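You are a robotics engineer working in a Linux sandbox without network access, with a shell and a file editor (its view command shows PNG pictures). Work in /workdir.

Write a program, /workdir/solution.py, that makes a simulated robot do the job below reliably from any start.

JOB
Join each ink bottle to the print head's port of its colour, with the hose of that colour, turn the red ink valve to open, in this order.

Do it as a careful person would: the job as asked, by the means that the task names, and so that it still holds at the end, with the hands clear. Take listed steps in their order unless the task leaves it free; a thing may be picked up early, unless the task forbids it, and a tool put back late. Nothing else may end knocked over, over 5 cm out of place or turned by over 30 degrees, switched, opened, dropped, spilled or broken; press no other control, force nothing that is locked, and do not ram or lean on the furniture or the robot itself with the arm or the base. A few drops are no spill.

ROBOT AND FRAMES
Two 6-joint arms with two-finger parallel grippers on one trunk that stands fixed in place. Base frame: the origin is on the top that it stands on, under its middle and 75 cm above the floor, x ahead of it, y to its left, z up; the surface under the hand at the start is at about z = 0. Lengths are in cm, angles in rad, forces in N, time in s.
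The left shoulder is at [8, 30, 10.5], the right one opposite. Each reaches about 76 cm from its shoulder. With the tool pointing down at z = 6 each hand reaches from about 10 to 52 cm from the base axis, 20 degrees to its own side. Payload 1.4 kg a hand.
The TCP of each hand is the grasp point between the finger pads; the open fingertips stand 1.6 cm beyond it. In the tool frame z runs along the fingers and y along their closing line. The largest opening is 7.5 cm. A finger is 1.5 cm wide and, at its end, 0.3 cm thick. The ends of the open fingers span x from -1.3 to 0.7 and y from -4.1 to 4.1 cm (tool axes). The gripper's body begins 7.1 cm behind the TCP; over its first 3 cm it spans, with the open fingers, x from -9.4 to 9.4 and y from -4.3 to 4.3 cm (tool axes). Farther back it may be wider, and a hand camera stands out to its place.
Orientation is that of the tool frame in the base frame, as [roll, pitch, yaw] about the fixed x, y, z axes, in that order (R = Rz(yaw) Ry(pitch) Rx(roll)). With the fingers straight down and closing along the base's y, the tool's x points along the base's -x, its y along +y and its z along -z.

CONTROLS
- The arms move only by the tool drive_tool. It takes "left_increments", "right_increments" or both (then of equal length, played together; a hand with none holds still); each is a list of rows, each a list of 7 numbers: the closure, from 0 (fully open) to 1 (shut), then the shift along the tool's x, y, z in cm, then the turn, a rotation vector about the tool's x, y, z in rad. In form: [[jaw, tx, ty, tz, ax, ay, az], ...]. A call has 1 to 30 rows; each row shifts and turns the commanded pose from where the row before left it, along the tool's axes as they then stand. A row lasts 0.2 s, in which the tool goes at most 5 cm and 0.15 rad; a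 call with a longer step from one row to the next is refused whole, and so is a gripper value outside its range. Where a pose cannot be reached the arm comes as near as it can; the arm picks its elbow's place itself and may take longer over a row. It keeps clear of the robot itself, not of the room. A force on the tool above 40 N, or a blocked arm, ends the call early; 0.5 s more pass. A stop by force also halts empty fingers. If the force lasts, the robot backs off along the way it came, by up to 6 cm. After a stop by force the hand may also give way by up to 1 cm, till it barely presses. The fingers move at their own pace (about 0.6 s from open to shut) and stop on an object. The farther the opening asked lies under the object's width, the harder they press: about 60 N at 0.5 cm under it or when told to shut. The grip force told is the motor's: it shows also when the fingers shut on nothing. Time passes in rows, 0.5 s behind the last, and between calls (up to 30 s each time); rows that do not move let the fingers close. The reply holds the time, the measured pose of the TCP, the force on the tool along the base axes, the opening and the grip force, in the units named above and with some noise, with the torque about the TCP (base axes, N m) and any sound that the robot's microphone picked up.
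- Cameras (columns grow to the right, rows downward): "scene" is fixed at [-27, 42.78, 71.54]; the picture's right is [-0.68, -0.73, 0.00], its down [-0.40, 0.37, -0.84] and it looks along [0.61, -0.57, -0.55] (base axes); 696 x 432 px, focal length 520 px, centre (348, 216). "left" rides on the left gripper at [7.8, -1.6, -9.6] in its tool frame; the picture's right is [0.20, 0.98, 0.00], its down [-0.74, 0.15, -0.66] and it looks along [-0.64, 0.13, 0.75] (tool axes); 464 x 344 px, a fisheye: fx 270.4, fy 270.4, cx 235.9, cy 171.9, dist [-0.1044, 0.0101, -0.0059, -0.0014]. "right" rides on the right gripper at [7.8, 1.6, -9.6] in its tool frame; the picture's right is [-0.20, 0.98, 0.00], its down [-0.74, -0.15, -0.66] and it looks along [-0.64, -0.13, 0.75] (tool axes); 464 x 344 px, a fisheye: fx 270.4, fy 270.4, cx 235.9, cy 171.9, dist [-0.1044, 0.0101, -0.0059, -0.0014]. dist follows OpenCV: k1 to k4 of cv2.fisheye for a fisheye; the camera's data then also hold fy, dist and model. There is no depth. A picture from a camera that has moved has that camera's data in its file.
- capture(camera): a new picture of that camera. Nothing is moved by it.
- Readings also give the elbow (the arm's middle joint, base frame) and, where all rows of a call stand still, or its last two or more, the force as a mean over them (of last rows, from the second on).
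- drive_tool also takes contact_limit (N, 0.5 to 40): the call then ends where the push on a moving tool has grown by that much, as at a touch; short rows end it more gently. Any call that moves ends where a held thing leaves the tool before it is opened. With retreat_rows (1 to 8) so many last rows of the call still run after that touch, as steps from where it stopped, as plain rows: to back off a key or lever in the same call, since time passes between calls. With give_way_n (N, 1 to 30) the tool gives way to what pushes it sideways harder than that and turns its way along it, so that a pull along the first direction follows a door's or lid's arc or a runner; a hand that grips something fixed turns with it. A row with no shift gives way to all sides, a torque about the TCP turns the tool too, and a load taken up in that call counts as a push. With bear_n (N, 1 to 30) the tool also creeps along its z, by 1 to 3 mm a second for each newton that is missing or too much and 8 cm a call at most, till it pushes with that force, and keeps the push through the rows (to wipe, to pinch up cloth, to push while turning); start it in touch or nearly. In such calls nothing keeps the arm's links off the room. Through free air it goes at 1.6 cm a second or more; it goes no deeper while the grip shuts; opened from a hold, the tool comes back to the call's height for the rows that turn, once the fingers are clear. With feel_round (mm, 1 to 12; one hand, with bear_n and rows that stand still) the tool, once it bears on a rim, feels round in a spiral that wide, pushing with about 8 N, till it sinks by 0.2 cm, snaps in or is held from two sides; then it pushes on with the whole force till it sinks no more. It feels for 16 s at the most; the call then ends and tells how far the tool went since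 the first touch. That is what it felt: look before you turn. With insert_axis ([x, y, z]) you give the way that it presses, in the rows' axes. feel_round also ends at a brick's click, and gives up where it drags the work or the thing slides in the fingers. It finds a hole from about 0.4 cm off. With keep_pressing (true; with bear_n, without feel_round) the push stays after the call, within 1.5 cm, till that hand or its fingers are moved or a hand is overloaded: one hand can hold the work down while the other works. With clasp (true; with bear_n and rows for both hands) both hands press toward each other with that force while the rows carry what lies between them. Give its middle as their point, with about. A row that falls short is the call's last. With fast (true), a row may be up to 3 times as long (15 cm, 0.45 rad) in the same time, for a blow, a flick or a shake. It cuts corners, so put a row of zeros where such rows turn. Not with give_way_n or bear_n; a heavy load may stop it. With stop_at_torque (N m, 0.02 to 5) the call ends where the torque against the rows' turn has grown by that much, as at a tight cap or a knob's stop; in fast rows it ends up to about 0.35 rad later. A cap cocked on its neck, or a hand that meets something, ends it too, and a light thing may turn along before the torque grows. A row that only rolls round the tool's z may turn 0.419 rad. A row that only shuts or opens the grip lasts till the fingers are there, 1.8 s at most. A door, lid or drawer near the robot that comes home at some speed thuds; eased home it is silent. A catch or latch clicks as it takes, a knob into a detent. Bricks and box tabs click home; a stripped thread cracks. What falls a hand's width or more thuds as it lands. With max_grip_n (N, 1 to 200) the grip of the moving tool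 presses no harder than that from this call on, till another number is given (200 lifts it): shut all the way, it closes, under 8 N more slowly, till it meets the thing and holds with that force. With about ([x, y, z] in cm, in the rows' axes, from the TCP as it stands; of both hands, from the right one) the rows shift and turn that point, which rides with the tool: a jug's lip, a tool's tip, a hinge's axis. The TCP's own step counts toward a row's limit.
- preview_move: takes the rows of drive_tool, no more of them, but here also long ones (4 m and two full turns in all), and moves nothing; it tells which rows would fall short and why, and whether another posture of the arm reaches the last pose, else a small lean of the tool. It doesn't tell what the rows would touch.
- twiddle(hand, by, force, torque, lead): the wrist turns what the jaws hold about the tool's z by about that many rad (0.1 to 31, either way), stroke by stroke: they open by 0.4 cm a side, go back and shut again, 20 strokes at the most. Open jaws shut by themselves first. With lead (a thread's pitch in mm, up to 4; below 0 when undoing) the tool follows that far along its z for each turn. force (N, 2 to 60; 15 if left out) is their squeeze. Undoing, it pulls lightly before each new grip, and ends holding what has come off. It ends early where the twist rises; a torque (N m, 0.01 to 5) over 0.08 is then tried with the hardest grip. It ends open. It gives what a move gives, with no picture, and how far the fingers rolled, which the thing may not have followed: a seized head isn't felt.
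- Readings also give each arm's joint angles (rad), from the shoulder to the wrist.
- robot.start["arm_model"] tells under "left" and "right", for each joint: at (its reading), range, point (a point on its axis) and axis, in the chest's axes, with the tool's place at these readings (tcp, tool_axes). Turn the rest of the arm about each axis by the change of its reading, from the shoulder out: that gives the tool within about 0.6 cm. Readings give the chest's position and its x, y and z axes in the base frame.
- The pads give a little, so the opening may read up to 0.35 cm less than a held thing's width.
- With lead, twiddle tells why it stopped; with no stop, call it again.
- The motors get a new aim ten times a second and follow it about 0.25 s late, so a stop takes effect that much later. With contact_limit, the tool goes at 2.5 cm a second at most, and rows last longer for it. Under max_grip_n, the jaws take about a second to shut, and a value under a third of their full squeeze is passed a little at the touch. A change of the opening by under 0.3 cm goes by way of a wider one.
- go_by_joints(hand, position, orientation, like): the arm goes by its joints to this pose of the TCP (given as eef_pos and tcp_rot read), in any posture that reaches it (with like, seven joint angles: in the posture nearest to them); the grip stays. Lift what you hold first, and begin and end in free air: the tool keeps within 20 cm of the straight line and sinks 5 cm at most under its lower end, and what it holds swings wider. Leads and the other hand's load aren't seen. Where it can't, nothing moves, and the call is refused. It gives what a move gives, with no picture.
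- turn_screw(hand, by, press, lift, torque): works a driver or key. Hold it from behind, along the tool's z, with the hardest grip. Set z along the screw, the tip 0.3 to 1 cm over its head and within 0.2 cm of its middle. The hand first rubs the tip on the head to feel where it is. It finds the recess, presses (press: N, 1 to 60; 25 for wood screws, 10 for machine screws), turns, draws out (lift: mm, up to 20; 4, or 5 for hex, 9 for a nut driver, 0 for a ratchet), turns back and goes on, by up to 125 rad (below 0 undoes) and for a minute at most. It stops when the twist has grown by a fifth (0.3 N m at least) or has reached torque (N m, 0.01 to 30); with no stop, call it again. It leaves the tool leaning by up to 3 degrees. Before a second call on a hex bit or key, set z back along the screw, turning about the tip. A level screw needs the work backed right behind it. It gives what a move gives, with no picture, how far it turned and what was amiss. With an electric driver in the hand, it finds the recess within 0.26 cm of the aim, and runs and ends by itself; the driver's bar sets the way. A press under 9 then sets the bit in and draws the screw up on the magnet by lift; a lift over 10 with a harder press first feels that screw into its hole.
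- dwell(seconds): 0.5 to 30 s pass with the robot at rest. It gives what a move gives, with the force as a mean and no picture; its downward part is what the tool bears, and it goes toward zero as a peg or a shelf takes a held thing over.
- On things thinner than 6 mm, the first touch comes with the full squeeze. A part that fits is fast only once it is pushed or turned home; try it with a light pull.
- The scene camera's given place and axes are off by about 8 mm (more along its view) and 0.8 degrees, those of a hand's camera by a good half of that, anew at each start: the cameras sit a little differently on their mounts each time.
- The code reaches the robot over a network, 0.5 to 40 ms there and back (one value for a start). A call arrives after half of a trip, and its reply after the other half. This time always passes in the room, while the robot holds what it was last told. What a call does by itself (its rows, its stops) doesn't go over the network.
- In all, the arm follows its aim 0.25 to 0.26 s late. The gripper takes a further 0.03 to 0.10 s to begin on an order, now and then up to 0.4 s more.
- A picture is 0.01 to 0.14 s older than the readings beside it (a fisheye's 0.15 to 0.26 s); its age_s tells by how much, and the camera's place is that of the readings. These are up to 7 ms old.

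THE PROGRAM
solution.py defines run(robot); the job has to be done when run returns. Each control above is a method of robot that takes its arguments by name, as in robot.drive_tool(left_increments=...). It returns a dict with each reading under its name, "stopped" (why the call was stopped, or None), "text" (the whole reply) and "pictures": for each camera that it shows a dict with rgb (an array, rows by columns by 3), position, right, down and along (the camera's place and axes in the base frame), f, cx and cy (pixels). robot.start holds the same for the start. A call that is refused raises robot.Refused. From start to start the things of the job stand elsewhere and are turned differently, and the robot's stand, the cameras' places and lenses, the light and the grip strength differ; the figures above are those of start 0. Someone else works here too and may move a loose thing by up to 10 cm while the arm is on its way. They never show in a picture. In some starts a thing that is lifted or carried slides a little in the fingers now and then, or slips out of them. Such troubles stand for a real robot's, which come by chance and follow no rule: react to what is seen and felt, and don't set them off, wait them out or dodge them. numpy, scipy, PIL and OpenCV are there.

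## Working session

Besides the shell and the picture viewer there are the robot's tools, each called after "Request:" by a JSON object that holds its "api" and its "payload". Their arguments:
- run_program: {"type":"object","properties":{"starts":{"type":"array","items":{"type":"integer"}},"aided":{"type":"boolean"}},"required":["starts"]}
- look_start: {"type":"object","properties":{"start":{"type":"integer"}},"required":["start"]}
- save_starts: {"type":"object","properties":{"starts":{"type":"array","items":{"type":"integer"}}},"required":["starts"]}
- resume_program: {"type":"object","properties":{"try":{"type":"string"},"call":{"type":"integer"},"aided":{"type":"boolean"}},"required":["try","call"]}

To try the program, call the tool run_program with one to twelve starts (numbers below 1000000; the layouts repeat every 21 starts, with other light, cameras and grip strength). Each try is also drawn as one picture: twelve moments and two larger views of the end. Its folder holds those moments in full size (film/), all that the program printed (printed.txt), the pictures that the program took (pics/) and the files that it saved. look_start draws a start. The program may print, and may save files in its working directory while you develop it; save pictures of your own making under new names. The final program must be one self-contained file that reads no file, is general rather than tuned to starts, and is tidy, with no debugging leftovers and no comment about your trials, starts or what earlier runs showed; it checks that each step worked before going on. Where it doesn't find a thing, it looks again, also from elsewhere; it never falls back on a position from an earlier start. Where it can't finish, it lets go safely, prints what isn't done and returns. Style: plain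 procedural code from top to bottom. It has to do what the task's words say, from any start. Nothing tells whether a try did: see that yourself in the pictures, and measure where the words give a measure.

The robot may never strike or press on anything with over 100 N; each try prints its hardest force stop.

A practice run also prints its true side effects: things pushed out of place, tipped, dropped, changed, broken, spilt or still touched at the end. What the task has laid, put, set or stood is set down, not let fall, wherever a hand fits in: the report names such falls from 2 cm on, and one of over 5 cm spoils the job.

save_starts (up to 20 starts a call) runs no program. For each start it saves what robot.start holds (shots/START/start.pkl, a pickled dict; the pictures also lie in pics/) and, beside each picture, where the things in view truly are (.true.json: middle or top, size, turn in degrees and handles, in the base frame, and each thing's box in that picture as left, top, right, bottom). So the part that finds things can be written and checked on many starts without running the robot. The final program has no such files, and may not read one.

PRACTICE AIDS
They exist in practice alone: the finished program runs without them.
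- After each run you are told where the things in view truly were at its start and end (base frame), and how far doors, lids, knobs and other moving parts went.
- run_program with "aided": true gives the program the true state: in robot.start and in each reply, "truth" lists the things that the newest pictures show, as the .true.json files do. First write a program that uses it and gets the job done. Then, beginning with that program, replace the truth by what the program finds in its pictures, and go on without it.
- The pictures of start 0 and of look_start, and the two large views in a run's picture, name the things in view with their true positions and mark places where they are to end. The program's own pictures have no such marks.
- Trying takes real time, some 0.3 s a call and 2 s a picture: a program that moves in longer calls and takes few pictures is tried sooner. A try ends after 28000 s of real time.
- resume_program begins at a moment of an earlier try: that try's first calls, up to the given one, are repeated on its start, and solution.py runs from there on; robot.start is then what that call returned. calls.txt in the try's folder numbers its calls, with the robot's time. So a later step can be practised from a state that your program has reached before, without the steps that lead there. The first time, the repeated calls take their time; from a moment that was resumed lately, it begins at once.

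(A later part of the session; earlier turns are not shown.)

```bash
cd /workdir && sed -n 471,900p solution.py
```

```text
        angle = radius / np.polyval(view["lens"], np.minimum(angle ** 2, 1.6))
    return np.concatenate([flat * np.sin(angle) / radius, np.cos(angle)], -1) @ view["camera"][:3, :3].T


def on_level(view, pixels, height):
    """Where the rays through pixels meet a level plane."""
    eye, rays = view["camera"][:3, 3], rays_through(view, pixels)
    return eye + rays * (height - eye[2]) / np.minimum(rays[..., 2:], -0.02)


def pixel_values(image, pixels):
    """The image at any array of pixel positions; 0 outside."""
    flat = pixels.reshape(-1, 2).astype(np.float32)
    sheet = np.resize(flat, (len(flat) // 1000 + 1, 1000, 2))
    values = cv2.remap(image, sheet, None, cv2.INTER_LINEAR).reshape(-1, *image.shape[2:])
    return values[:len(flat)].reshape(pixels.shape[:-1] + image.shape[2:])


def sample(view, image, points):
    return pixel_values(image, project(view, points))


def open_mask(view, boxes=()):
    """1 where neither the lens's rim, the gripper nor one of the boxes would hide a plug on the table."""
    mask = np.zeros(view["maps"]["red"].shape, np.uint8)
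    cv2.circle(mask, view["centre"].astype(int).tolist(), 246, 1, -1)
    shapes = [to_world(view["tool"], part) for side in (1, -1)
              for finger in [finger_points(view["opening"], side)] for part in (finger[:40], finger[30:])]
    shapes.append(to_world(view["tool"], grid([-5, 0.7], [-4.8, 0, 4.8], [-6.6, -9])))
    for frame, low, high in boxes:
        low = np.r_[low[:2], np.clip(1.5 * PLUG_RADIUS - frame[2, 3], low[2], high[2])]
        step = (high - low) * np.eye(3)[(high - low).argmax()] / 8
        shapes += [to_world(frame, grid(*zip(low, high - 7 * step)) + piece * step) for piece in range(8)]
    for shape in shapes:
        pixels = project(view, shape)
        if np.linalg.norm(pixels - view["centre"], axis=1).min() < 280:
            cv2.fillConvexPoly(mask, cv2.convexHull(pixels.round().astype(np.int32)), 0)
    return cv2.erode(mask, np.ones((5, 5), np.uint8), borderValue=0).astype(np.float32)


# ---------------------------------------------------------------- ports and calibration

def board_frame(place):
    """Frame of a board at place (x, y, heading): on the table under its middle port, x into its face."""
    return level_frame([place[0], place[1], 0], place[2])


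def port_points(place, pitch):
    return to_world(board_frame(place), grid([0], pitch * np.arange(2, -3, -1), [PORT_HEIGHT]))


def port_frame(board, colour):
    return level_frame(port_points(board["place"], board["pitch"])[board["colours"].index(colour)], board["place"][2])


def note_boxes(arm, boards):
    """List what the hand keeps clear of: the robot, the boards, the plugs in them, the valve and its pipe."""
    arm["boxes"] = robot_boxes(arm)
    for board in boards:
        frame, half = board_frame(board["place"]), 2.5 * board["pitch"] + 0.5
        arm["boxes"] += [(frame, np.array([0, -half, 0]), np.array([BOARD_DEPTH, half, BOARD_HEIGHT])),
                         (frame, np.array([board["setback"], -half, 0]), np.array([BOARD_DEPTH, half, board["top"]])),
                         (frame, np.array([2, -half - 2.5, 0]), np.array([5.5, half + 2.5, 0.6]))]
        arm["boxes"] += [(port_frame(board, colour), np.array([-6, -0.7, -0.7]), np.array([0, 0.7, 0.7]))
                         for colour in board["joined"]]
        if "valve" in board:
            foot, heading = to_world(frame, board["valve"]), board["place"][2]
            arm["boxes"] += [block(foot, 3, 3, 3.1, heading), block(foot, 2.4, 0.9, 6.3, heading),
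                             (level_frame(foot, heading), np.array([1.5, -5.4, 0]), np.array([5, -3, 2.1]))]


def find_rings(view, ports, reach):
    """Pixel of each port ring that shows within reach of where it should be. Rings look alike all round."""
    axes = np.array([unit((ports[0] - ports[-1]) * [1, 1, 0]), UP])
    disc = (direction(np.arange(0, 360, 15))[:, :2] @ axes)[:, None] * np.arange(0.15, 1.66, 0.1)[:, None]
    shown, image, found = open_mask(view), np.sqrt(cv2.GaussianBlur(view["rgb"], (0, 0), 0.8)), {}
    for index, middle in enumerate(ports):
        if sample(view, shown, middle + disc).mean() < 0.7:
            continue
        for step, span in ((0.15, reach), (0.05, 0.15), (0.012, 0.036)):
            trials = middle + grid(*[np.arange(-span, span + step / 2, step)] * 2) @ axes
            slopes = np.gradient(sample(view, image, trials[:, None, None] + disc), axis=2)
            scores = (slopes.mean(1) ** 2).mean((1, 2)) / (slopes ** 2 + 1e-4).mean((1, 2, 3))
            middle = trials[scores.argmax()]
        if scores.max() > 0.85 and sample(view, shown, middle + disc).min() > 0.9:
            found[index] = project(view, middle)
    return found


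def round_spots(view, colour):
    """Rays to the round spots of a colour."""
    _, _, stats, middles = cv2.connectedComponentsWithStats((view["maps"][colour] > 0.5).astype(np.uint8))
    return [rays_through(view, middle) for (_, _, width, height, area), middle in zip(stats[1:], middles[1:])
            if 80 < area < 2500 and area > 0.55 * width * height and 0.5 < width / height < 2]


def spot_boards(view):
    """Boards whose five rings all show in a view. The three bright rings tell where to try for the row."""
    boards, eye = {}, view["camera"][:3, 3]
    for rays in product(*[round_spots(view, colour) for colour in ("pink", "blue", "yellow")]):
        left, middle, right = sorted(rays, key=lambda ray: np.cross(ray, sum(rays))[2])
        if abs(unit(np.cross(left, right)) @ middle) > 0.008:
            continue
        shares = np.linalg.lstsq(np.c_[left, right], middle, rcond=None)[0]
        for (i, j, k), (name, kind) in product(combinations(range(5), 3), BOARDS.items()):
            first, last = shares[0] * left / (k - j), shares[1] * right / (j - i)
            step = (last - first) / (k - i)
            ports = eye + (first + np.outer(np.arange(5) - i, step)) * kind["pitch"] / np.linalg.norm(step)
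            dark = np.median(sample(view, view["maps"]["light"], (ports[1:] + ports[:-1]) / 2)) < -0.15
            if name in boards or dark != kind["dark"] or abs(unit(step)[2]) > 0.25:
                continue
            rings = find_rings(view, ports, 0.6)
            if len(rings) == 5:
                spots = ports[:, None] + 0.55 * grid([-1, 1], [-1, 1]) @ [unit(step), UP]
                pixels = project(view, spots) + (list(rings.values()) - project(view, ports))[:, None]
                likeness = {colour: pixel_values(image, pixels).mean(1) for colour, image in view["maps"].items()}
                likeness["black"] -= 0.3 * likeness["light"]
                colours = max(permutations(COLOURS), key=lambda row: sum(likeness[c][n] for n, c in enumerate(row)))
                place = np.r_[ports[2, :2], heading_of(np.cross(UP, step))]
                boards[name] = dict(kind, name=name, place=place, colours=colours, joined=set()), rings
    return boards


def sight_fingertips(arm, views):
    """Note where the fingertips show in views that share one opening; the background differs, they do not."""
    view = views[0]
    images = [other["rgb"][..., 0] / np.median(other["rgb"][:120, 90:-90, 0]) for other in views]
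    image = cv2.GaussianBlur(np.minimum(np.percentile(images, 75, axis=0), 1), (0, 0), 0.6)
    steps = np.arange(-36, 36, 0.25)
    for y in [0.0] if view["opening"] < 1 else [side * (view["opening"] / 2 + 0.14) for side in (1, -1)]:
        point = FINGERTIP + [0, y, 0]
        guess = project(view, point, view["mount"])
        along = unit(guess - project(view, point + [0.2, 0.3 * np.sign(y), -2.6], view["mount"]))
        pixels = guess + steps[:, None, None] * along + steps[:, None] * [-along[1], along[0]]
        patch = pixel_values(image, pixels)
        dark = patch < (np.percentile(patch[:60], 15) + np.median(patch[-100:])) / 2
        labels = cv2.connectedComponents(cv2.morphologyEx(dark.astype(np.uint8), cv2.MORPH_OPEN, np.ones((7, 7))))[1]
        rows, columns = np.nonzero(labels == 1 + np.bincount(labels[0], minlength=2)[1:].argmax())
        if len(rows) and rows.max() < len(steps) - 8 and (rows > rows.max() - 12).sum() < 420:
            across = int(round(columns[rows > rows.max() - 12].mean()))
            arm["tip_sightings"].append((slim(view), point, pixels[rows.max(), across]))


def calibrate(arm, boards):
    """Fit the arm's errors and the boards' places to the rings and fingertips seen and to the table felt."""
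    spread = np.r_[[0.012] * 3, [0.05] * 3, 0.004, 0.4, 0.008, 0.016, [0.5] * 3, [0.008] * 3]

    def misses(values):
        errors, places = values[:16] * spread, dict(zip(boards, values[16:].reshape(-1, 3)))
        mount, result = pose(turn(errors[13:]), errors[10:13]), []
        for view, point, pixel in arm["tip_sightings"]:
            result.extend(2 * (project(view, point, view["mount"] @ mount) - pixel))
        for view, name, rings in arm["ring_sightings"]:
            ports = port_points(places[name], boards[name]["pitch"])[list(rings)]
            result.extend(np.ravel(project(placed(arm, view, errors), ports) - list(rings.values())))
        heights = [to_world(tool_in(arm, touch, errors), FINGERTIP)[2] for touch in arm["touches"]]
        result = np.array(result)
        return np.r_[0.4 * values[:16], 0.5 * result / (1 + result ** 2 / 4) ** 0.25, 8 * np.array(heights)]

    first = np.concatenate([arm["errors"] / spread] + [board["place"] for board in boards.values()])
    values = least_squares(misses, first, max_nfev=40, ftol=1e-4).x
    arm["errors"] = values[:16] * spread
    for board, place in zip(boards.values(), values[16:].reshape(-1, 3)):
        board["place"] = place
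    note_boxes(arm, boards.values())


def look_around(arm, bearings, first_lean, names):
    """Look outward from the arm's foot, with the fingers open and shut, till the named boards are seen."""
    boards = {}
    for lean, reach in ((first_lean, 27), (first_lean - 8, 24), (first_lean + 7, 29)):
        for arm["opening"], order in ((FULL_OPENING, 1), (0.0, -1)):
            views = []
            for bearing in bearings[::order]:
                tip = arm["foot"] + reach * direction(bearing) + 15 * UP
                views.append(look_from(arm, tip, bearing + 8 * order, lean))
                for name, (board, rings) in spot_boards(views[-1]).items():
                    if name in names and boards.setdefault(name, board)["colours"] == board["colours"]:
                        arm["ring_sightings"].append((slim(views[-1]), name, rings))
            sight_fingertips(arm, views)
        if len(boards) == len(names) and len(arm["tip_sightings"]) >= 3:
            calibrate(arm, boards)
            return boards
    raise Trouble("the ports were not found")


def study_boards(arm, boards):
    """Look at each board from the stations and refine the calibration."""
    for board in boards.values():
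        for _ in range(3):
            sightings = 0
            for back, left, height, heading, lean, side in STATIONS:
                tip = to_world(board_frame(board["place"]), np.array([-back, left, height]))
                goal = hand_pose(tip, board["place"][2] + heading, lean, side)
                if not can_take(arm, [goal], 2):
                    continue
                travel(arm, goal)
                view = look(arm)
                spotted = {name: rings for name, (_, rings) in spot_boards(view).items()}
                for name, other in boards.items():
                    rings = find_rings(view, port_points(other["place"], other["pitch"]), 0.9) or spotted.get(name, {})
                    if len(rings) > 1:
                        arm["ring_sightings"].append((slim(view), name, rings))
                        sightings += other is board
            calibrate(arm, boards)
            if sightings >= 4:
                break
        else:
            raise Trouble(f"the ports of the {board['name']} could not be made out")


# ---------------------------------------------------------------- plugs on the table

def plug_signs(view, tint, middles, headings):
    """How well each sign of a plug shows, for plugs supposed at middles with these headings."""
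    axes, sights = direction(headings), unit(view["camera"][:3, 3] - middles)
    sides = unit(np.cross(sights, axes))
    frames = np.stack([axes, sides, np.cross(axes, sides)], 1)
    facing = np.sign((axes * sights).sum(1))[:, None, None]

    def seen(name, along, across, radius=0.0, flip=1):
        points = grid(along, across, [0.0])
        points = points + np.sqrt(np.maximum(radius ** 2 - points[:, 1:2] ** 2, 0)) * UP * flip
        return sample(view, view["maps"][name], middles[:, None] + points @ frames)

    body = np.linspace(-1.1, 1.1, 6), [-0.5, -0.25, 0, 0.25, 0.5], PLUG_RADIUS
    collar = [-1.6, -1.85, -2.1], [-0.15, 0.15], 0.4
    signs = dict(body=seen(tint, *body).mean(1), light=np.median(seen("light", *body), axis=1),
                 flanks=seen(tint, body[0], [-0.85, 0.85]).mean(1),
                 front=seen(tint, [1.55, 1.8], [-0.5, 0.5], PLUG_RADIUS, -facing).mean(1),
                 hose=seen(tint, [-2.7, -3.1, -3.5, -3.9], [0]).mean(1),
                 verges=seen(tint, [-2.6, -3.1, -3.6], [-0.6, 0.6]).mean(1))
    whiteness = seen("light", *collar) - np.maximum(signs["light"][:, None], 0) * (tint == "plain")
    signs["collar"] = (seen("cool", *collar) * ramp(whiteness, 0.05, 0.3)).mean(1)
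    signs["light"] -= 0.5 * seen("light", *collar).mean(1)
    signs["score"] = 0.45 * signs["body"] + 0.3 * signs["collar"] + 0.25 * signs["hose"] \
        - 0.3 * signs["flanks"] - 0.1 * signs["front"] - 0.15 * signs["verges"]
    return signs


def find_plugs(view, boxes):
    """The plugs that lie on the table in a view, best first."""
    in_view, shown, plugs = open_mask(view), open_mask(view, boxes), []
    for tint in ("pink", "blue", "yellow", "plain"):
        blobs = cv2.morphologyEx(view["maps"][tint] * shown, cv2.MORPH_CLOSE, np.ones((3, 3))) > 0.45
        depth = cv2.distanceTransform(blobs.astype(np.uint8), cv2.DIST_L2, 5)
        rows, columns = np.nonzero((depth > 2) & (depth == cv2.dilate(depth, np.ones((5, 5)))))
        spots = on_level(view, np.c_[columns, rows], PLUG_RADIUS)
        ranges = np.linalg.norm(spots - view["camera"][:3, 3], axis=1)
        radii, tried = depth[rows, columns] * ranges / view["focal"][0], []
        for spot in spots[(radii > 0.42) & (radii < 1.6) & (ranges < 10 + 1.3 * view["camera"][2, 3])]:
            if any(np.linalg.norm(spot - other) < 0.7 for other in tried):
                continue
            tried.append(spot)
            best = np.r_[spot, 0]
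            for step, turns in ((0.4, np.arange(0, 360, 10)), (0.15, np.arange(-12, 13, 4)), (0.06, np.arange(-3, 4))):
                trials = best + grid(*[step * np.arange(-2, 3)] * 2, [0], turns)
                signs = plug_signs(view, tint, trials[:, :3], trials[:, 3])
                best = trials[signs["score"].argmax()]
            plug = {name: values[signs["score"].argmax()] for name, values in signs.items()}
            axes = direction(best[3] + np.array([0, 90]))
            outline = best[:3] + grid([-2.5, 0, 1.3], [-0.3, 0.3]) @ axes
            in_sight = sample(view, in_view, outline).mean() > 0.8 and sample(view, shown, outline).mean() > 0.45
            if plug["score"] > 0.6 and plug["body"] > 0.55 and in_sight:
                plug.update(at=best[:3], heading=best[3], grasps=GRASPS,
                            range=np.linalg.norm(best[:3] - view["camera"][:3, 3]),
                            colour=tint if tint != "plain" else "black" if plug["light"] < -0.45 else "grey")
                beside = best[:3] + grid(np.linspace(-1, 1, 6), [-1.5, -1.25, -1, 1, 1.25, 1.5]) @ axes - 0.3 * UP
                plug["crowding"] = sample(view, view["maps"]["any"] * shown, beside).mean()
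                plugs.append(plug)
    return distinct(plugs)


def find_stretches(view, boxes, colour, ahead):
    """Straight stretches of a hose with bare table on both sides. Each stands in for a plug just ahead of it."""
    shown, eye, headings = open_mask(view, boxes), view["camera"][:3, 3], ahead + np.arange(-84, 90, 7)
    tint, bare = view["maps"][colour] * shown, (1 - view["maps"]["any"]) * shown
    spots = on_level(view, np.argwhere(tint > 0.6)[::7, ::-1], HOSE_RADIUS)
    axes, stretches = direction(headings[:, None] + [0, 90]), []
    for spot in spots[np.linalg.norm(spots - eye, axis=1) < 1.3 * eye[2]]:
        hose, verges = [sample(view, image, spot + grid(np.linspace(-2, 2, 7), across) @ axes).mean(1)
                        for image, across in ((tint, [0]), (bare, [-1, -0.55, 0.55, 1]))]
        score, heading = max(zip(hose + verges - 1, headings))
        if score > 0.75:
            stretches.append(dict(at=spot + 3.8 * direction(heading), heading=heading, grasps=HOSE_GRASPS,
                                  range=np.linalg.norm(spot - eye), colour=colour, score=score))
    return stretches


def distinct(plugs):
    """The best sighting of each plug, best first."""
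    kept = []
    for plug in sorted(plugs, key=lambda plug: 0.004 * plug["range"] - plug["score"]):
        spine = [other["at"] - back * direction(other["heading"]) for other in kept for back in (0, 1, 2)]
        twins = [other["at"] for other in kept if other["colour"] == plug["colour"]]
        if all(np.linalg.norm(plug["at"] - at) > gap for points, gap in ((spine, 0.9), (twins, 4)) for at in points):
            kept.append(plug)
    return kept


def survey(arm, bearings, reach=30):
    """Views straight down on the table, on an arc round the arm's foot."""
    arm["opening"], now = FULL_OPENING, heading_of(tool_now(arm)[:3, 3] - arm["foot"])
    return [look_from(arm, arm["foot"] + reach * direction(bearing) + 18 * UP, bearing - 90, -25, 20)
            for bearing in sorted(bearings, reverse=bool(now > np.mean(bearings)))]


def free_spots(arm, views, near, heading, width):
    """Spots round near, nearest first, where the views show a bare strip of table, so wide to each side."""
    spots = near * [1, 1, 0] + grid(np.arange(-12, 13), np.arange(-12, 13), [0])
    area = to_world(level_frame(0.3 * UP, heading), grid(np.arange(-3, 3.6, 0.4), np.linspace(-width, width, 15), [0]))
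    taken, seen = 0, 0
    for view in views:
        shown = open_mask(view, arm["boxes"])
        values = sample(view, np.dstack([view["maps"]["any"] * shown, shown]), spots[:, None] + area)
        taken, seen = np.maximum(taken, values[..., 0].mean(1)), np.maximum(seen, values[..., 1])
    costs = np.linalg.norm(spots - near, axis=1) + 600 * np.maximum(taken - 0.005, 0) + 60 * (1 - seen.mean(1))
    return spots[np.argsort(costs)]


def feel_table(arm, boards):
    """Touch bare spots of the table, so that the calibration knows how it lies."""
    views = survey(arm, range(-70, 71, 28))
    arm["opening"] = 0.0
    for reach, bearing in ((25, -62), (37, -42), (40, 55), (28, 68)):
        heading = np.copysign(80, bearing)
        for spot in free_spots(arm, views, arm["foot"] + reach * direction(bearing), heading, 1.3)[:30]:
            above = hand_pose(spot + 2 * UP, heading)
            if can_take(arm, [above, shifted(above, -3 * UP)], 1.5):
                travel(arm, above)
                move(arm, shifted(above, -2.7 * UP), pace=0.27, touching=True)
                arm["touches"].append(posture(arm))
                move(arm, shifted(above, 4 * UP))
                break
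    calibrate(arm, boards)


def look_down_on(arm, board):
    """Two views of a board's ports and of the table before them."""
    arm["opening"], frame = FULL_OPENING, board_frame(board["place"])
    return [look_from(arm, to_world(frame, np.array([-5, left, 12.5])), board["place"][2], 18) for left in (4, -4)]


def loose_plugs(arm, board, views, attempt):
    """The loose plugs that a board still lacks, each with a cost. Later attempts are less choosy."""
    plugs = [plug for view in views for plug in find_plugs(view, arm["boxes"])
             if plug["at"][0] > 3 and np.linalg.norm(plug["at"] - arm["foot"]) < 60]
    for plug in plugs:
        plug["astray"] = max(-15 - board["side"] * (plug["at"][1] - board["place"][1]), 0)
        plug["cost"] = -plug["at"][0] + 40 * plug["crowding"] + 200 * max(0.85 - plug["score"], 0) + 4 * plug["astray"]
    plugs = [plug for plug in distinct(plugs) if plug["colour"] not in board["joined"]
             and (attempt or plug["score"] > 0.75) and (attempt > 5 or plug["astray"] <= 3 * attempt)]
    return plugs


def loose_stretches(arm, board, views, plugs, attempt):
    """Stretches by which a hose can be drawn into the open: near its plug, and in later attempts near the board."""
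    ahead = board["place"][2] + 90 * board["side"]
    stretches = distinct([stretch for view in views for colour in COLOURS if colour not in board["joined"]
                          for stretch in find_stretches(view, arm["boxes"], colour, ahead)])
    for stretch in stretches:
        outward = board["side"] * (stretch["at"][1] - board["place"][1])
        ends = [(plug["cost"], np.linalg.norm(plug["at"] - stretch["at"])) for plug in plugs
                if plug["colour"] == stretch["colour"]]
        stretch["cost"] = min([cost + 8 + gap / 2 for cost, gap in ends if gap < 15],
                              default=50 - outward if attempt > 1 and outward > -20 else None)
    return [stretch for stretch in stretches if stretch["cost"] is not None]


def collar_shift(view, port, colour):
    """How far the white collar of the plug in a port shows from where it does when home; nan if there is none."""
    white = np.log(cv2.GaussianBlur(view["rgb"], (0, 0), 0.6).min(2) + 6)
    trials = grid(np.arange(-1.3, 0.7, 0.03), np.arange(-0.9, 0.9, 0.03), [0])
    collar, *around = [sample(view, white, to_world(port, trials[:, None] + grid(along, across, [0.1]))).mean(1)
                       for along, across in ((np.linspace(-3.4, -2.4, 6), [-0.2, 0, 0.2]),
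                                             ([-3.8, -4], [-0.1, 0.1]), ([-2, -1.8], [-0.2, 0.2]),
                                             ([-3.5, -3.2, -2.9], [-0.6]), ([-3.5, -3.2, -2.9], [0.6]))]
    contrasts = np.maximum(collar - around, 0)
    best = np.sqrt(contrasts).mean(0).argmax()
    tint = view["maps"]["plain" if colour in ("black", "grey") else colour]
    hose = sample(view, tint, to_world(port, trials[best] + grid([-3.8, -4, -4.2, -4.4], [0], [0]))).mean()
    plain_to_see = contrasts[:, best].min() > 0.1 and contrasts[:, best].mean() > 0.35 and hose > 0.5
    return trials[best, :2] if plain_to_see else [np.nan] * 2


def check_ports(board, views):
    """Note which ports of a board have a plug. Gives how far each of these plugs is from home."""
    shifts = []
    for view in views:
        shift = np.ma.masked_invalid([collar_shift(view, port_frame(board, colour), colour) for colour in COLOURS])
        shifts.append(shift - np.ma.median(shift, axis=0).clip([-0.15, -0.2], [0.5, 0.2]))
    gaps = np.hypot(*(np.ma.mean(shifts, axis=0).filled(np.nan) * [1, 0.6]).T)
    gaps = {colour: gap for colour, gap in zip(COLOURS, gaps) if np.isfinite(gap)}
    board["joined"] = set(gaps)
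    return gaps


# ---------------------------------------------------------------- handling a plug
# A plug's frame has its origin in the middle of the body and x toward the pin. A grip is that frame in the tool's.

def awkwardness(way, failed_ways):
    """How awkward a way to grasp is. What it shares with ways that failed counts against it."""
    total = 0
    for n, (costs, blame) in enumerate(((GRASPS, 2), (SIDES, 0.5), (SKEWS, 1), (SLACKS, 0.5))):
        total += costs[way[n]] + blame * sum(way[n] == failed[n] for failed in failed_ways)
    return total


def plan_grasp(arm, plug):
    """The least awkward way to set the fingers round a plug, or None."""
    for way in sorted(product(plug["grasps"], SIDES, SKEWS, SLACKS), key=lambda way: awkwardness(way, plug["failed"])):
        (flip, lean, back), side, skew, slack = way
        tip, heading = (plug["at"] - back * direction(plug["heading"])) * [1, 1, 0], plug["heading"] + flip + skew
        width = 2 * (PLUG_RADIUS if back < PLUG_HALF else HOSE_RADIUS)
        opening = width + slack + abs(np.tan(np.radians(skew)))
        height = 0.7 * abs(np.sin(np.radians(side))) if back < PLUG_HALF else -0.35
        goal = hand_pose(tip + height * UP, heading, lean, side)
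        lift = np.cross(direction(heading), goal[:3, 1])
        above = hand_pose(tip + 5 * lift + direction(heading), heading, lean - 10, side)
        if can_take(arm, [above, goal], slack / 4 - plug["urgency"], opening):
            return dict(way=way, goal=goal, above=above, lift=lift, width=width, opening=opening)
    return None


def sight_again(arm, plug):
    """Note how a plug, or a stretch of hose, shows from where the hand is now. Gives how far off it was."""
    if plug["grasps"] is HOSE_GRASPS:
        found = sorted(find_stretches(look(arm), arm["boxes"], plug["colour"], plug["heading"]),
                       key=lambda other: np.linalg.norm(other["at"] - plug["at"]) - 5 * other["score"])
    else:
```

```bash
cd /workdir && sed -n 901,1330p solution.py
```

```text
        found = find_plugs(look(arm), arm["boxes"])
    for other in found:
        off = np.linalg.norm(other["at"] - plug["at"])
        if other["colour"] == plug["colour"] and off < 5:
            plug.update(other)
            return off
    raise Trouble("a plug was not where it had been seen")


def descend(arm, goal, lift):
    """Bring the fingertips down to goal, slowly at the last."""
    path = line(arm, shifted(goal, 2.5 * lift), pace=0.9)
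    path += line(arm, shifted(goal, 1.2 * lift), path[-1], pace=0.55)
    path += line(arm, shifted(goal, -0.15 * lift), path[-1], pace=0.27)
    follow(arm, path, np.zeros((len(path), 3)), rest=1)


def holding(arm):
    return arm["opening"] == 0 and reading(arm, "grip_width") > 0.12


def holding_body(arm):
    """The pads give a little, so the opening reads just under the plug's width."""
    return -0.32 < reading(arm, "grip_width") - 2 * PLUG_RADIUS < 0.1


def pick_up(arm, plug):
    """Look at a plug from close by, grasp and lift it. Gives the grip, and notes whether it is fit for plugging in."""
    anchor(arm)
    arm["opening"], off = GRASP_OPENING, np.inf
    for look_number in range(5):
        grasp = plan_grasp(arm, plug)
        if grasp is None:
            raise Trouble("a plug lay out of reach")
        if off < 1.2 and (grasp["way"] == plug["way"] or look_number > 2):
            break
        plug["way"] = grasp["way"]
        travel(arm, grasp["above"])
        off = sight_again(arm, plug)
    else:
        raise Trouble("a plug could not be placed from close by")
    arm["opening"] = grasp["opening"]
    descend(arm, grasp["goal"], grasp["lift"])
    if tool_now(arm)[2, 3] > grasp["goal"][2, 3] + 1:
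        raise Trouble("something lay over a plug")
    set_opening(arm, 0.0)
    grip = np.linalg.inv(tool_now(arm)) @ level_frame(plug["at"], plug["heading"])
    if reading(arm, "grip_width") < 0.3 * grasp["width"]:
        set_opening(arm, GRASP_OPENING)
        raise Trouble("the fingers missed a plug")
    move(arm, shifted(grasp["goal"], 4.5 * grasp["lift"]))
    plug.update(lifted=holding(arm), fit=grasp["way"][0] in PLUGGING_GRASPS and holding_body(arm))
    axis = unit(grip[:3, 0] * [1, 0, 1])
    across = np.array([0, np.sign(grip[1, 1]), 0])
    return pose(np.c_[axis, across, np.cross(axis, across)], grip[:3, 3] * [1, 0, 1])


def carry(arm, goal):
    """Take the held plug to goal, straight or else by a detour round what is in the way."""
    start, options = tool_now(arm), []
    halfway = turn(turn_vector(goal[:3, :3] @ start[:3, :3].T) / 2) @ start[:3, :3]
    for part, shift in product((0.5, 0.15), ([0, 0, 0], [-4, 0, 0], [6, 0, 0], [-4, 0, 4], [-8, 0, 6])):
        try:
            path = line(arm, pose(halfway, start[:3, 3] + part * (goal - start)[:3, 3] + shift), pace=1.6)
            path += line(arm, goal, path[-1], pace=1.6)
        except Trouble:
            continue
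        options.append((clearance(arm, path, 2 * PLUG_RADIUS), path))
        if options[-1][0] > min(1.5, clearance(arm, [true_joints(arm), path[-1]], 2 * PLUG_RADIUS) - 0.2):
            break
    if not options:
        raise Trouble("there was no way to carry a plug")
    follow(arm, max(options, key=lambda option: option[0])[1], rest=3)
    if not holding(arm):
        raise Trouble("a plug was not in the fingers")


def let_go(arm):
    set_opening(arm, GRASP_OPENING)
    tool = tool_now(arm)
    move(arm, shifted(tool, 3.5 * UP - 3 * tool[:3, 2] * [1, 1, 0]))


def put_down(arm, grip, spots, heading):
    """Lay the held plug on the first of these spots where it can be grasped well."""
    for spot in spots:
        goal = level_frame(spot + PLUG_RADIUS * UP, heading) @ np.linalg.inv(grip)
        if can_take(arm, [goal, hand_pose(spot, heading)], 2):
            carry(arm, shifted(goal, 4.5 * UP))
            descend(arm, shifted(goal, 0.2 * UP), UP)
            let_go(arm)
            return
    raise Trouble("there was no bare spot for a plug")


def measure_grip(view, grip):
    """Fit the outline of the held plug, which shows from behind and a little above, to the edges in a view."""
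    along, radius, angle, sign, weight = np.array([(a, r, t, s, w) for a, r, ts, s, w in OUTLINE for t in ts]).T
    spokes, foot = direction(angle)[:, ::-1], along == -PLUG_HALF
    rim = np.outer(along + PLUG_HALF, [1, 0, 0]) + radius[:, None] * spokes
    camera, image = np.linalg.inv(view["tool"]) @ view["camera"], np.sqrt(cv2.GaussianBlur(view["rgb"], (0, 0), 0.6))
    rear = grip[:3, 3] - PLUG_HALF * grip[:3, 0]
    sight = unit(rear - camera[:3, 3])
    across = unit(np.cross(grip[:3, 2], sight))
    trials = grid([0], 0.08 * np.arange(-4, 5), 0.08 * np.arange(-12, 13), 2.5 * np.arange(-6, 7), [0])
    for scale in (2, 1, 1, 1, 1, 0.5, 0.5, 0.5, 0.25, 0.25, 0.12):
        if scale < 2:
            trials = trials[best] + scale * grid(*[[-1, 0, 1]] * 5) * [0.25, 0.04, 0.04, 1.5, 1.5]
        rotations = grip[:3, :3] @ Rotation.from_euler("YZ", trials[:, 3:], degrees=True).as_matrix()
        rears = rear + trials[:, :3] @ [sight, across, np.cross(sight, across)]
        middles = rears + PLUG_HALF * rotations[..., 0]
        points = (rim + (0.04 + 0.02 * scale) * np.array([-spokes, spokes]))[:, None] @ rotations.swapaxes(1, 2)
        inner, outer = pixel_values(image, project(view, points + rears[:, None], camera))
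        darker = ramp(np.median(inner[:, foot].min(2), axis=1)[:, None] - inner.min(2), 0.3, 1.2)
        contrast = np.linalg.norm(inner - outer, axis=2) * darker
        edges = np.where(sign == 0, 1.2 * contrast / (contrast + 0.7),
                         np.log1p(1.5 * np.maximum(sign * (inner.min(2) - outer.min(2)), 0)))
        doubt = 6 * trials[:, 0] ** 2 + np.minimum(80 * middles[:, 1] ** 2, 8) \
            + 2 * np.log1p((trials[:, 3] / 4) ** 2 + (trials[:, 4] / 3) ** 2)
        best = (edges @ weight - doubt).argmax()
    return pose(rotations[best], middles[best])


# ---------------------------------------------------------------- plugging in

def plugging_pose(grip, pin, heading):
    """Tool pose that has the end of the plug's pin at pin, with the plug as level as the gripper's lean allows."""
    droop = np.radians(max(LEAST_LEAN - np.degrees(np.arcsin(grip[2, 0])), 0))
    frame = level_frame(pin, heading) @ pose(turn([0, -droop, 0]), np.zeros(3))
    return shifted(frame, -frame[:3, :3] @ PIN_END) @ np.linalg.inv(grip)


def well_held(grip):
    """Whether the fingers lean as they should, leave the plug's front free and reach down past its axis."""
    lean, tip = np.degrees(np.arcsin(grip[2, 0])), to_local(grip, FINGERTIP)
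    return LEAST_LEAN - 3 < lean < LEAN + 10 and -1.3 < tip[0] < 0.35 and tip[2] < 0.1


def run_up(arm, goal, inward):
    """Come to goal from behind with every joint sliding one way, so that friction acts the same each time."""
    end = line(arm, goal)[-1]
    stroke = end - line(arm, shifted(goal, -2 * inward), end)[-1]
    start = end - np.sign(stroke) * np.maximum(np.abs(stroke), 0.028)
    follow(arm, swing(arm, true_joints(arm), start) + [start] + [start + (end - start) * part for part in eased(8)])


def press(arm, grip, mouth, heading, steps):
    """Take the pin through steps of (depth in the port, push along it). Tells whether it snapped in."""
    path = [line(arm, plugging_pose(grip, mouth + depth * direction(heading), heading))[-1] for depth, _ in steps]
    pin = to_world(grip, PIN_END)
    follow(arm, path, [force * direction(heading) for _, force in steps], pin)
    return "snap" in arm["reply"]["text"]


def plug_in(arm, grip, port):
    """Push the held plug home. Where it does not snap in, it is drawn back and its present grip is given."""
    inward, heading = port[:3, 0], heading_of(port[:3, 0])
    for offset in PORT_TRIES + [None]:
        carry(arm, plugging_pose(grip, to_world(port, np.array([-4.5, 0, 1.6])), heading))
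        view = look(arm)
        grip = measure_grip(view, grip)
        if offset is None or not (well_held(grip) and holding_body(arm)):
            return grip
        mouth = to_world(port, np.array(offset))
        goal = plugging_pose(grip, mouth - 0.6 * inward, heading)
        for _ in range(4):
            run_up(arm, goal, inward)
            miss = to_world(tool_now(arm), to_local(goal, mouth)) - mouth
            if np.linalg.norm(np.cross(miss, inward)) < 0.1:
                break
        if press(arm, grip, mouth, heading, ENTER + PUSH):
            return None
        depth = (to_world(tool_now(arm) @ grip, PIN_END) - mouth) @ inward
        grip = shifted(grip, np.clip(0.1 - depth, -0.5, 0.5) * grip[:3, 0])
        press(arm, grip, mouth, heading, PULL)


def push_home(arm, port, gap):
    """Grasp a plug that has come a little out of its port and push it in again."""
    anchor(arm)
    heading, arm["opening"] = heading_of(port[:3, 0]), GRASP_OPENING
    plug = shifted(port, -(PLUG_HALF + gap / 2) * port[:3, 0])
    goal = hand_pose(to_world(plug, np.array([-0.5, 0, -0.55])), heading)
    travel(arm, shifted(goal, 3.5 * UP - 2 * port[:3, 0]))
    move(arm, goal)
    set_opening(arm, 0.0)
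    if holding_body(arm):
        press(arm, np.linalg.inv(tool_now(arm)) @ plug, port[:3, 3], heading, PUSH)
    let_go(arm)


# ---------------------------------------------------------------- valve

def paddle_footprint(views, near, span, levels):
    """The points on the table round near over which the views show red at all these heights."""
    spots = near + grid(*[np.linspace(-span, span, 121)] * 2, [0])
    red, seen = 0, 0.3
    for view in views:
        shown = open_mask(view)
        values = np.min([sample(view, np.dstack([view["maps"]["red"] * shown, shown]), spots + level * UP)
                         for level in levels], axis=0)
        red, seen = red + (values[:, 0] > 0.5), seen + values[:, 1]
    count, labels = cv2.connectedComponents(((red > 0.7 * seen) & (red > 1)).reshape(121, 121).astype(np.uint8))
    if count < 2:
        raise Trouble("the valve was not found")
    return spots[labels.ravel() == 1 + np.bincount(labels.ravel())[1:].argmax()]


def sight_paddle(arm, near, ahead):
    """The pivot of the paddle and the heading of its short end, which is about ahead when the valve is shut."""
    arm["opening"] = FULL_OPENING
    views = [look_from(arm, near + 11 * UP - direction(heading), heading, VALVE_LEAN)
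             for heading in ahead + np.array([0, -40, -80])]
    spots = paddle_footprint(views, near, 5, PADDLE_LEVELS)
    heading = heading_of(np.linalg.svd(spots - spots.mean(0), full_matrices=False)[2][0])
    heading = (heading - ahead + 135) % 180 + ahead - 135
    return spots.mean(0) + PADDLE_OFFSET * direction(heading), heading


def find_valve(arm):
    """Calibrate the arm on the rack and find the valve beside it."""
    boards = look_around(arm, [-35, -45, -55, -65], 50, ["rack"])
    study_boards(arm, boards)
    rack = boards["rack"]
    views = [placed(arm, view, arm["errors"]) for view, _, _ in arm["ring_sightings"]]
    spots = paddle_footprint(views, board_frame(rack["place"])[:3, 3], 26, [np.mean(PADDLE_LEVELS)])
    pivot, _ = sight_paddle(arm, spots.mean(0), rack["place"][2])
    return dict(pivot=pivot, heading=rack["place"][2], by_rack=to_local(board_frame(rack["place"]), pivot))


def turn_paddle(arm, pivot, heading, last):
    """Grasp the paddle and turn it to the last heading, in stages so that nothing is forced."""
    anchor(arm)
    tip, arm["opening"] = pivot + PADDLE_LEVELS[0] * UP, PADDLE_OPENING
    for lean in VALVE_LEAN + np.arange(0, 16, 5):
        if solve(arm, hand_pose(tip + 5 * UP, last, lean - 3)) is not None:
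            break
    travel(arm, hand_pose(tip + 4 * UP, heading, lean))
    move(arm, hand_pose(tip, heading, lean), pace=0.5)
    try:
        set_opening(arm, 0.0)
        for stage in np.linspace(heading, last, 7)[1:]:
            move(arm, hand_pose(tip, stage, lean), pace=1, touching=True)
            if tool_now(arm)[:3, 1] @ direction(stage + 90) < np.cos(np.radians(12)):
                break
    finally:
        set_opening(arm, PADDLE_OPENING)
    move(arm, shifted(tool_now(arm), 5 * UP))


def open_valve(arm, valve):
    """Turn the paddle till it is seen to stand open."""
    goal = valve["heading"] + OPEN_TURN
    for beyond in (2, 4, 6, None):
        pivot, heading = sight_paddle(arm, valve["pivot"], valve["heading"])
        if (goal - heading) * np.sign(OPEN_TURN) < 4:
            return
        if beyond is None:
            raise Trouble("the valve did not turn all the way")
        turn_paddle(arm, pivot, heading, goal + np.copysign(beyond, OPEN_TURN))


# ---------------------------------------------------------------- the job

def recover(arm):
    """After a stop: set down what is held, draw back into free air and make the commanded pose known again."""
    for step in ("back", "lower", "open", "raise", "anchor"):
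        try:
            tool = tool_now(arm)
            height = to_world(tool, FINGERTIP)[2]
            if step == "back" and holding(arm) and clearance(arm, [true_joints(arm)]) < 3 and height > 2:
                move(arm, shifted(tool, -4 * unit(tool[:3, 3] - arm["foot"]) * [1, 1, 0]), touching=True)
            elif step == "lower" and holding(arm) and clearance(arm, [true_joints(arm)]) > 2:
                move(arm, shifted(tool, (0.4 - height) * UP), pace=0.4, touching=True)
            elif step == "open":
                set_opening(arm, max(arm["opening"], GRASP_OPENING))
            elif step == "raise" and height < 10:
                move(arm, shifted(tool, 4 * UP - 2 * tool[:3, 2]), touching=True)
            elif step == "anchor":
                anchor(arm)
        except Trouble:
            continue


def persist(step, arm, *arguments):
    """Do a step, and try it again twice where it does not work."""
    for _ in range(2):
        try:
            return step(arm, *arguments)
        except Trouble as trouble:
            print("Trying again:", trouble)
            recover(arm)
    return step(arm, *arguments)


def overhangs(board, colour, points):
    """Whether the hose of this colour, once in its port, is in the way of a grasp at points."""
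    depth, outward, _ = (to_local(port_frame(board, colour), points) * [1, board["side"], 1]).T
    return (depth > -16) & (outward < 4) | (depth > -9) & (outward < 17)


def set_aside(arm, grip, plug, others, views, board, far_board):
    """Lay the held plug down clear of the other plugs and of their ports' hoses, within its own hose's reach."""
    clearing = to_world(board_frame(board["place"]), np.array([-17, 11 * board["side"], 0]))
    near = plug["at"] + np.clip(2 / 3 * (clearing - plug["at"]), [-12, -6, 0], [12, 6, 0])
    forward_held = grip[1, 1] > 0
    heading = (board["place"][2] if forward_held else heading_of(near - arm["foot"])) + 75 * board["side"]
    spots = free_spots(arm, views, near, heading, 2.8)
    faults = 1 * np.any([overhangs(board, colour, spots + 1.5 * direction(board["place"][2]))
                         for colour in COLOURS if colour != plug["colour"]], axis=0)
    for other in others:
        along, across, _ = to_local(level_frame(other["at"], heading), spots).T
        faults += (along > -4) & (np.abs(across) < 3)
    if plug["colour"] in far_board["joined"]:
        port = port_frame(far_board, plug["colour"])[:3, 3]
        reach = np.linalg.norm(plug["at"] - port) + 5 if plug["grasps"] is HOSE_GRASPS else HOSE_REACH
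        faults += 9 * (np.linalg.norm(spots - port, axis=1) > min(reach, HOSE_REACH))
    put_down(arm, grip, spots[np.argsort(faults, kind="stable")][:150], heading)


def choose_plug(arm, board, plugs, attempt, handled):
    """The handiest plug that can be grasped. One that failed comes later, as does one whose hose would bar another."""
    for plug in plugs:
        earlier = [old for old in handled if old["colour"] == plug["colour"]]
        lifts = sum(old["lifted"] for old in earlier)
        in_vain = [old for old in earlier if np.linalg.norm(plug["at"] - old["at"]) < 1.5
                   and not old["fit"] and (old is earlier[-1] or not old["lifted"])]
        bars = any(overhangs(board, plug["colour"], other["at"]) for other in plugs
                   if other["colour"] != plug["colour"] and other["grasps"] is GRASPS)
        plug.update(failed=in_vain[-1]["failed"] + [in_vain[-1]["way"]] if in_vain else [], lifted=False, fit=False,
                    too_early=bars and lifts < 2, urgency=0.1 * np.clip(attempt - 1, 0, 5))
        plug["cost"] += 5 * len(plug["failed"]) ** 2 + 2 * (len(earlier) - lifts) + plug["too_early"] * (9 + 18 * lifts)
    for plug in sorted(plugs, key=lambda plug: plug["cost"]):
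        grasp = plan_grasp(arm, plug)
        if grasp:
            return dict(plug, way=grasp["way"])
    raise Trouble("no plug was found within reach")


def handle_plug(arm, board, far_board, attempt, handled):
    """Pick up a loose plug and put it into the board, or else lay it down where it is handier."""
    bearings = np.arange(70 - 7 * (attempt % 3), -75 if attempt else 10, -25)
    views = survey(arm, board["side"] * bearings, (30, 35, 25)[attempt % 3])
    if attempt:
        views += look_down_on(arm, board)
        check_ports(board, views[-2:])
    note_boxes(arm, [board, far_board])
    plugs = loose_plugs(arm, board, views, attempt)
    plug = choose_plug(arm, board, plugs + loose_stretches(arm, board, views, plugs, attempt), attempt, handled)
    handled.append(plug)
    grip = pick_up(arm, plug)
    if plug["fit"] and not plug["too_early"]:
        grip = plug_in(arm, grip, port_frame(board, plug["colour"]))
    if grip is None:
        board["joined"].add(plug["colour"])
        let_go(arm)
    else:
        others = [other for other in plugs if other["colour"] != plug["colour"]]
        set_aside(arm, grip, plug, others, views, board, far_board)


def fill_board(arm, board, far_board):
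    """Put a plug of each colour into a board, as far as that goes."""
    attempt, handled = 0, []
    while len(board["joined"]) < len(COLOURS) and attempt < 8 and len(handled) < 20:
        try:
            handle_plug(arm, board, far_board, attempt, handled)
            attempt = 0
        except Trouble as trouble:
            print("Trying again:", trouble)
            recover(arm)
            attempt += 1


def secure_board(arm, board):
    """Look over a board's plugs and push in those that stand out. Gives the colours that are not home."""
    for limit in (0.2, 0.3, np.inf):
        gaps = check_ports(board, look_down_on(arm, board))
        loose = [colour for colour, gap in gaps.items() if gap > limit]
        if not loose:
            return [colour for colour in COLOURS if gaps.get(colour, np.inf) > 0.4]
        for colour in loose:
            push_home(arm, port_frame(board, colour), gaps[colour])


def join_hoses(arm, boards):
    """Join the hoses to the print head, then to the rack, and go over both till all ten plugs are seen to be home."""
    head, rack = boards["print head"], boards["rack"]
    rack["side"] = np.sign(rack["place"][1] - head["place"][1])
    head["side"] = -rack["side"]
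    for _ in range(3):
        fill_board(arm, head, rack)
        fill_board(arm, rack, head)
        missing = [f"the {colour} hose is not joined to the {board['name']}" for board in (rack, head)
                   for colour in persist(secure_board, arm, board)]
        if not missing:
            return
    raise Trouble(", ".join(missing))


def run(robot):
    left, right = make_arm(robot, "left"), make_arm(robot, "right")
    arm, undone = left, ["joining the hoses", "opening the valve"]
    try:
        anchor(left)
        valve = persist(find_valve, left)
        persist(park, left)

        arm = right
        anchor(right)
        boards = persist(look_around, right, [-35, -10, 15, 40], 42, BOARDS)
        boards["rack"]["valve"] = valve["by_rack"]
        note_boxes(right, boards.values())
        persist(study_boards, right, boards)
        persist(feel_table, right, boards)
        join_hoses(right, boards)
        undone.pop(0)
        persist(park, right)

        arm = left
        persist(open_valve, left, valve)
        undone.pop(0)
        persist(park, left)
    except Trouble as trouble:
        print("Stopped:", trouble)
        recover(arm)
    print("Not done: " + " and ".join(undone) if undone else "All five hoses are joined and the valve is open.")
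```

```bash
cd /workdir && cmp solution.py final_028.py && echo same && for d in runs/028_* runs/029_* runs/030_*; do n=$(grep -c "Trying again" $d/printed.txt); s=${d##*start}; echo "$d layout $((s%21)) retries $n"; done; cat runs/02[89]_*/printed.txt runs/030_*/printed.txt | sort | uniq -c; head -5 runs/030_start22070/calls.txt | cut -c1-200; grep -il -E "thud|slip|left the" runs/02[89]_*/*.txt runs/030_*/*.txt; grep -n -E "open\(|pickle|import dev|truth" solution.py
```

```text
same
runs/028_start1051 layout 1 retries 1
runs/028_start2103 layout 3 retries 0
runs/028_start3154 layout 4 retries 0
runs/028_start4205 layout 5 retries 0
runs/028_start5257 layout 7 retries 0
runs/028_start6309 layout 9 retries 0
runs/028_start7360 layout 10 retries 3
runs/028_start8413 layout 13 retries 6
runs/029_start10502 layout 2 retries 0
runs/029_start11556 layout 6 retries 1
runs/029_start12608 layout 8 retries 0
runs/029_start13661 layout 11 retries 2
runs/029_start14712 layout 12 retries 1
runs/029_start15767 layout 17 retries 0
runs/029_start16819 layout 19 retries 4
runs/029_start9450 layout 0 retries 0
runs/030_start17864 layout 14 retries 0
runs/030_start18915 layout 15 retries 0
runs/030_start19966 layout 16 retries 2
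runs/030_start21018 layout 18 retries 0
runs/030_start22070 layout 20 retries 1
runs/030_start23113 layout 13 retries 0
     22 All five hoses are joined and the valve is open.
      3 Trying again: a plug was not where it had been seen
      9 Trying again: a pose was out of reach
      4 Trying again: no plug was found within reach
      4 Trying again: something lay over a plug
      1 Trying again: the fingers missed a plug
1 0.7 s go_by_joints
2 4.3 s drive_tool
3 4.3 s capture
4 6.3 s drive_tool
5 6.3 s capture
```

View /workdir/runs/030_start21018/film.png

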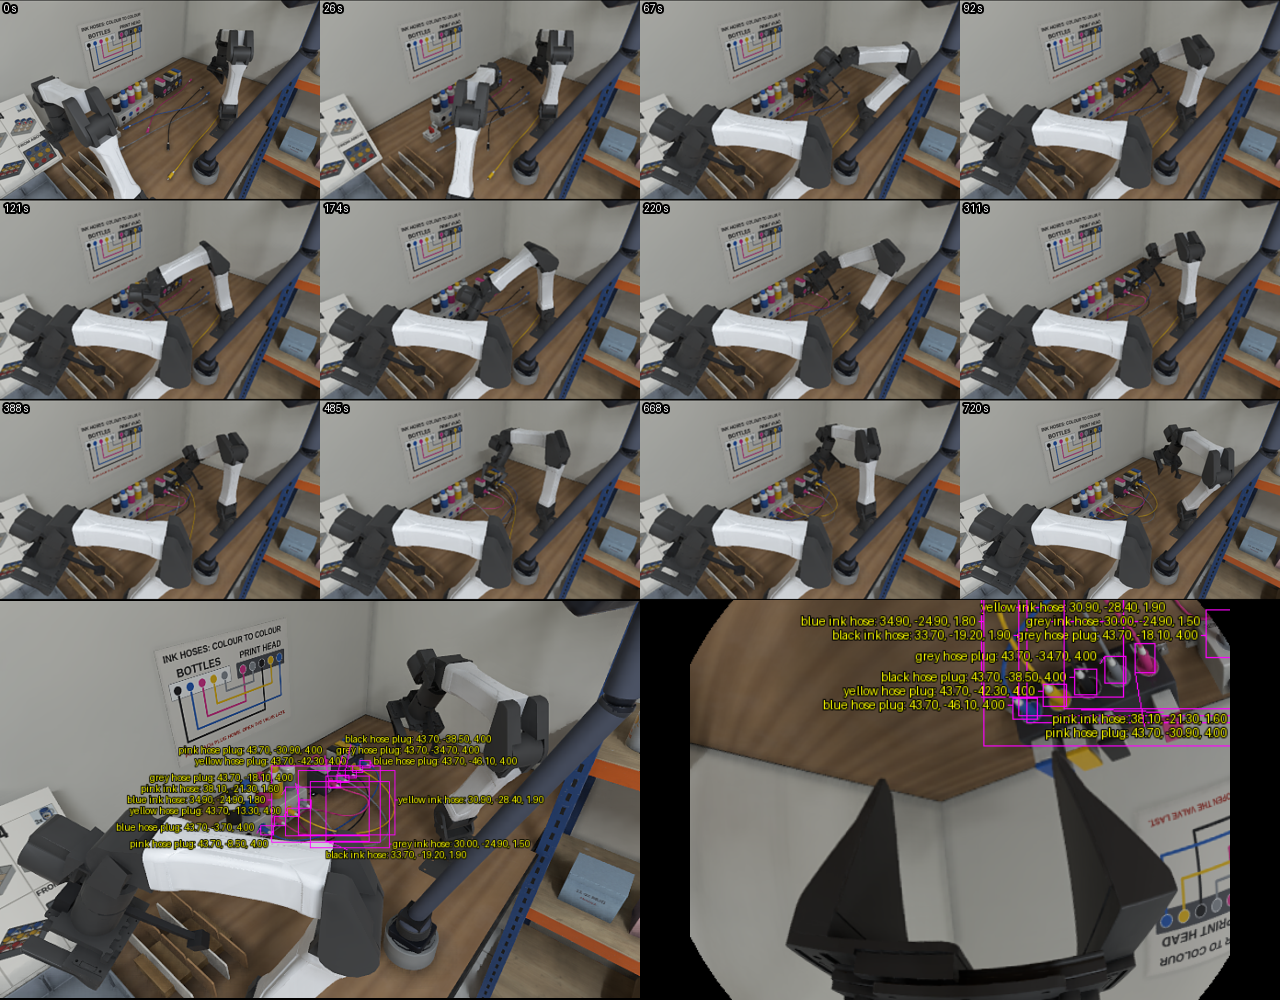

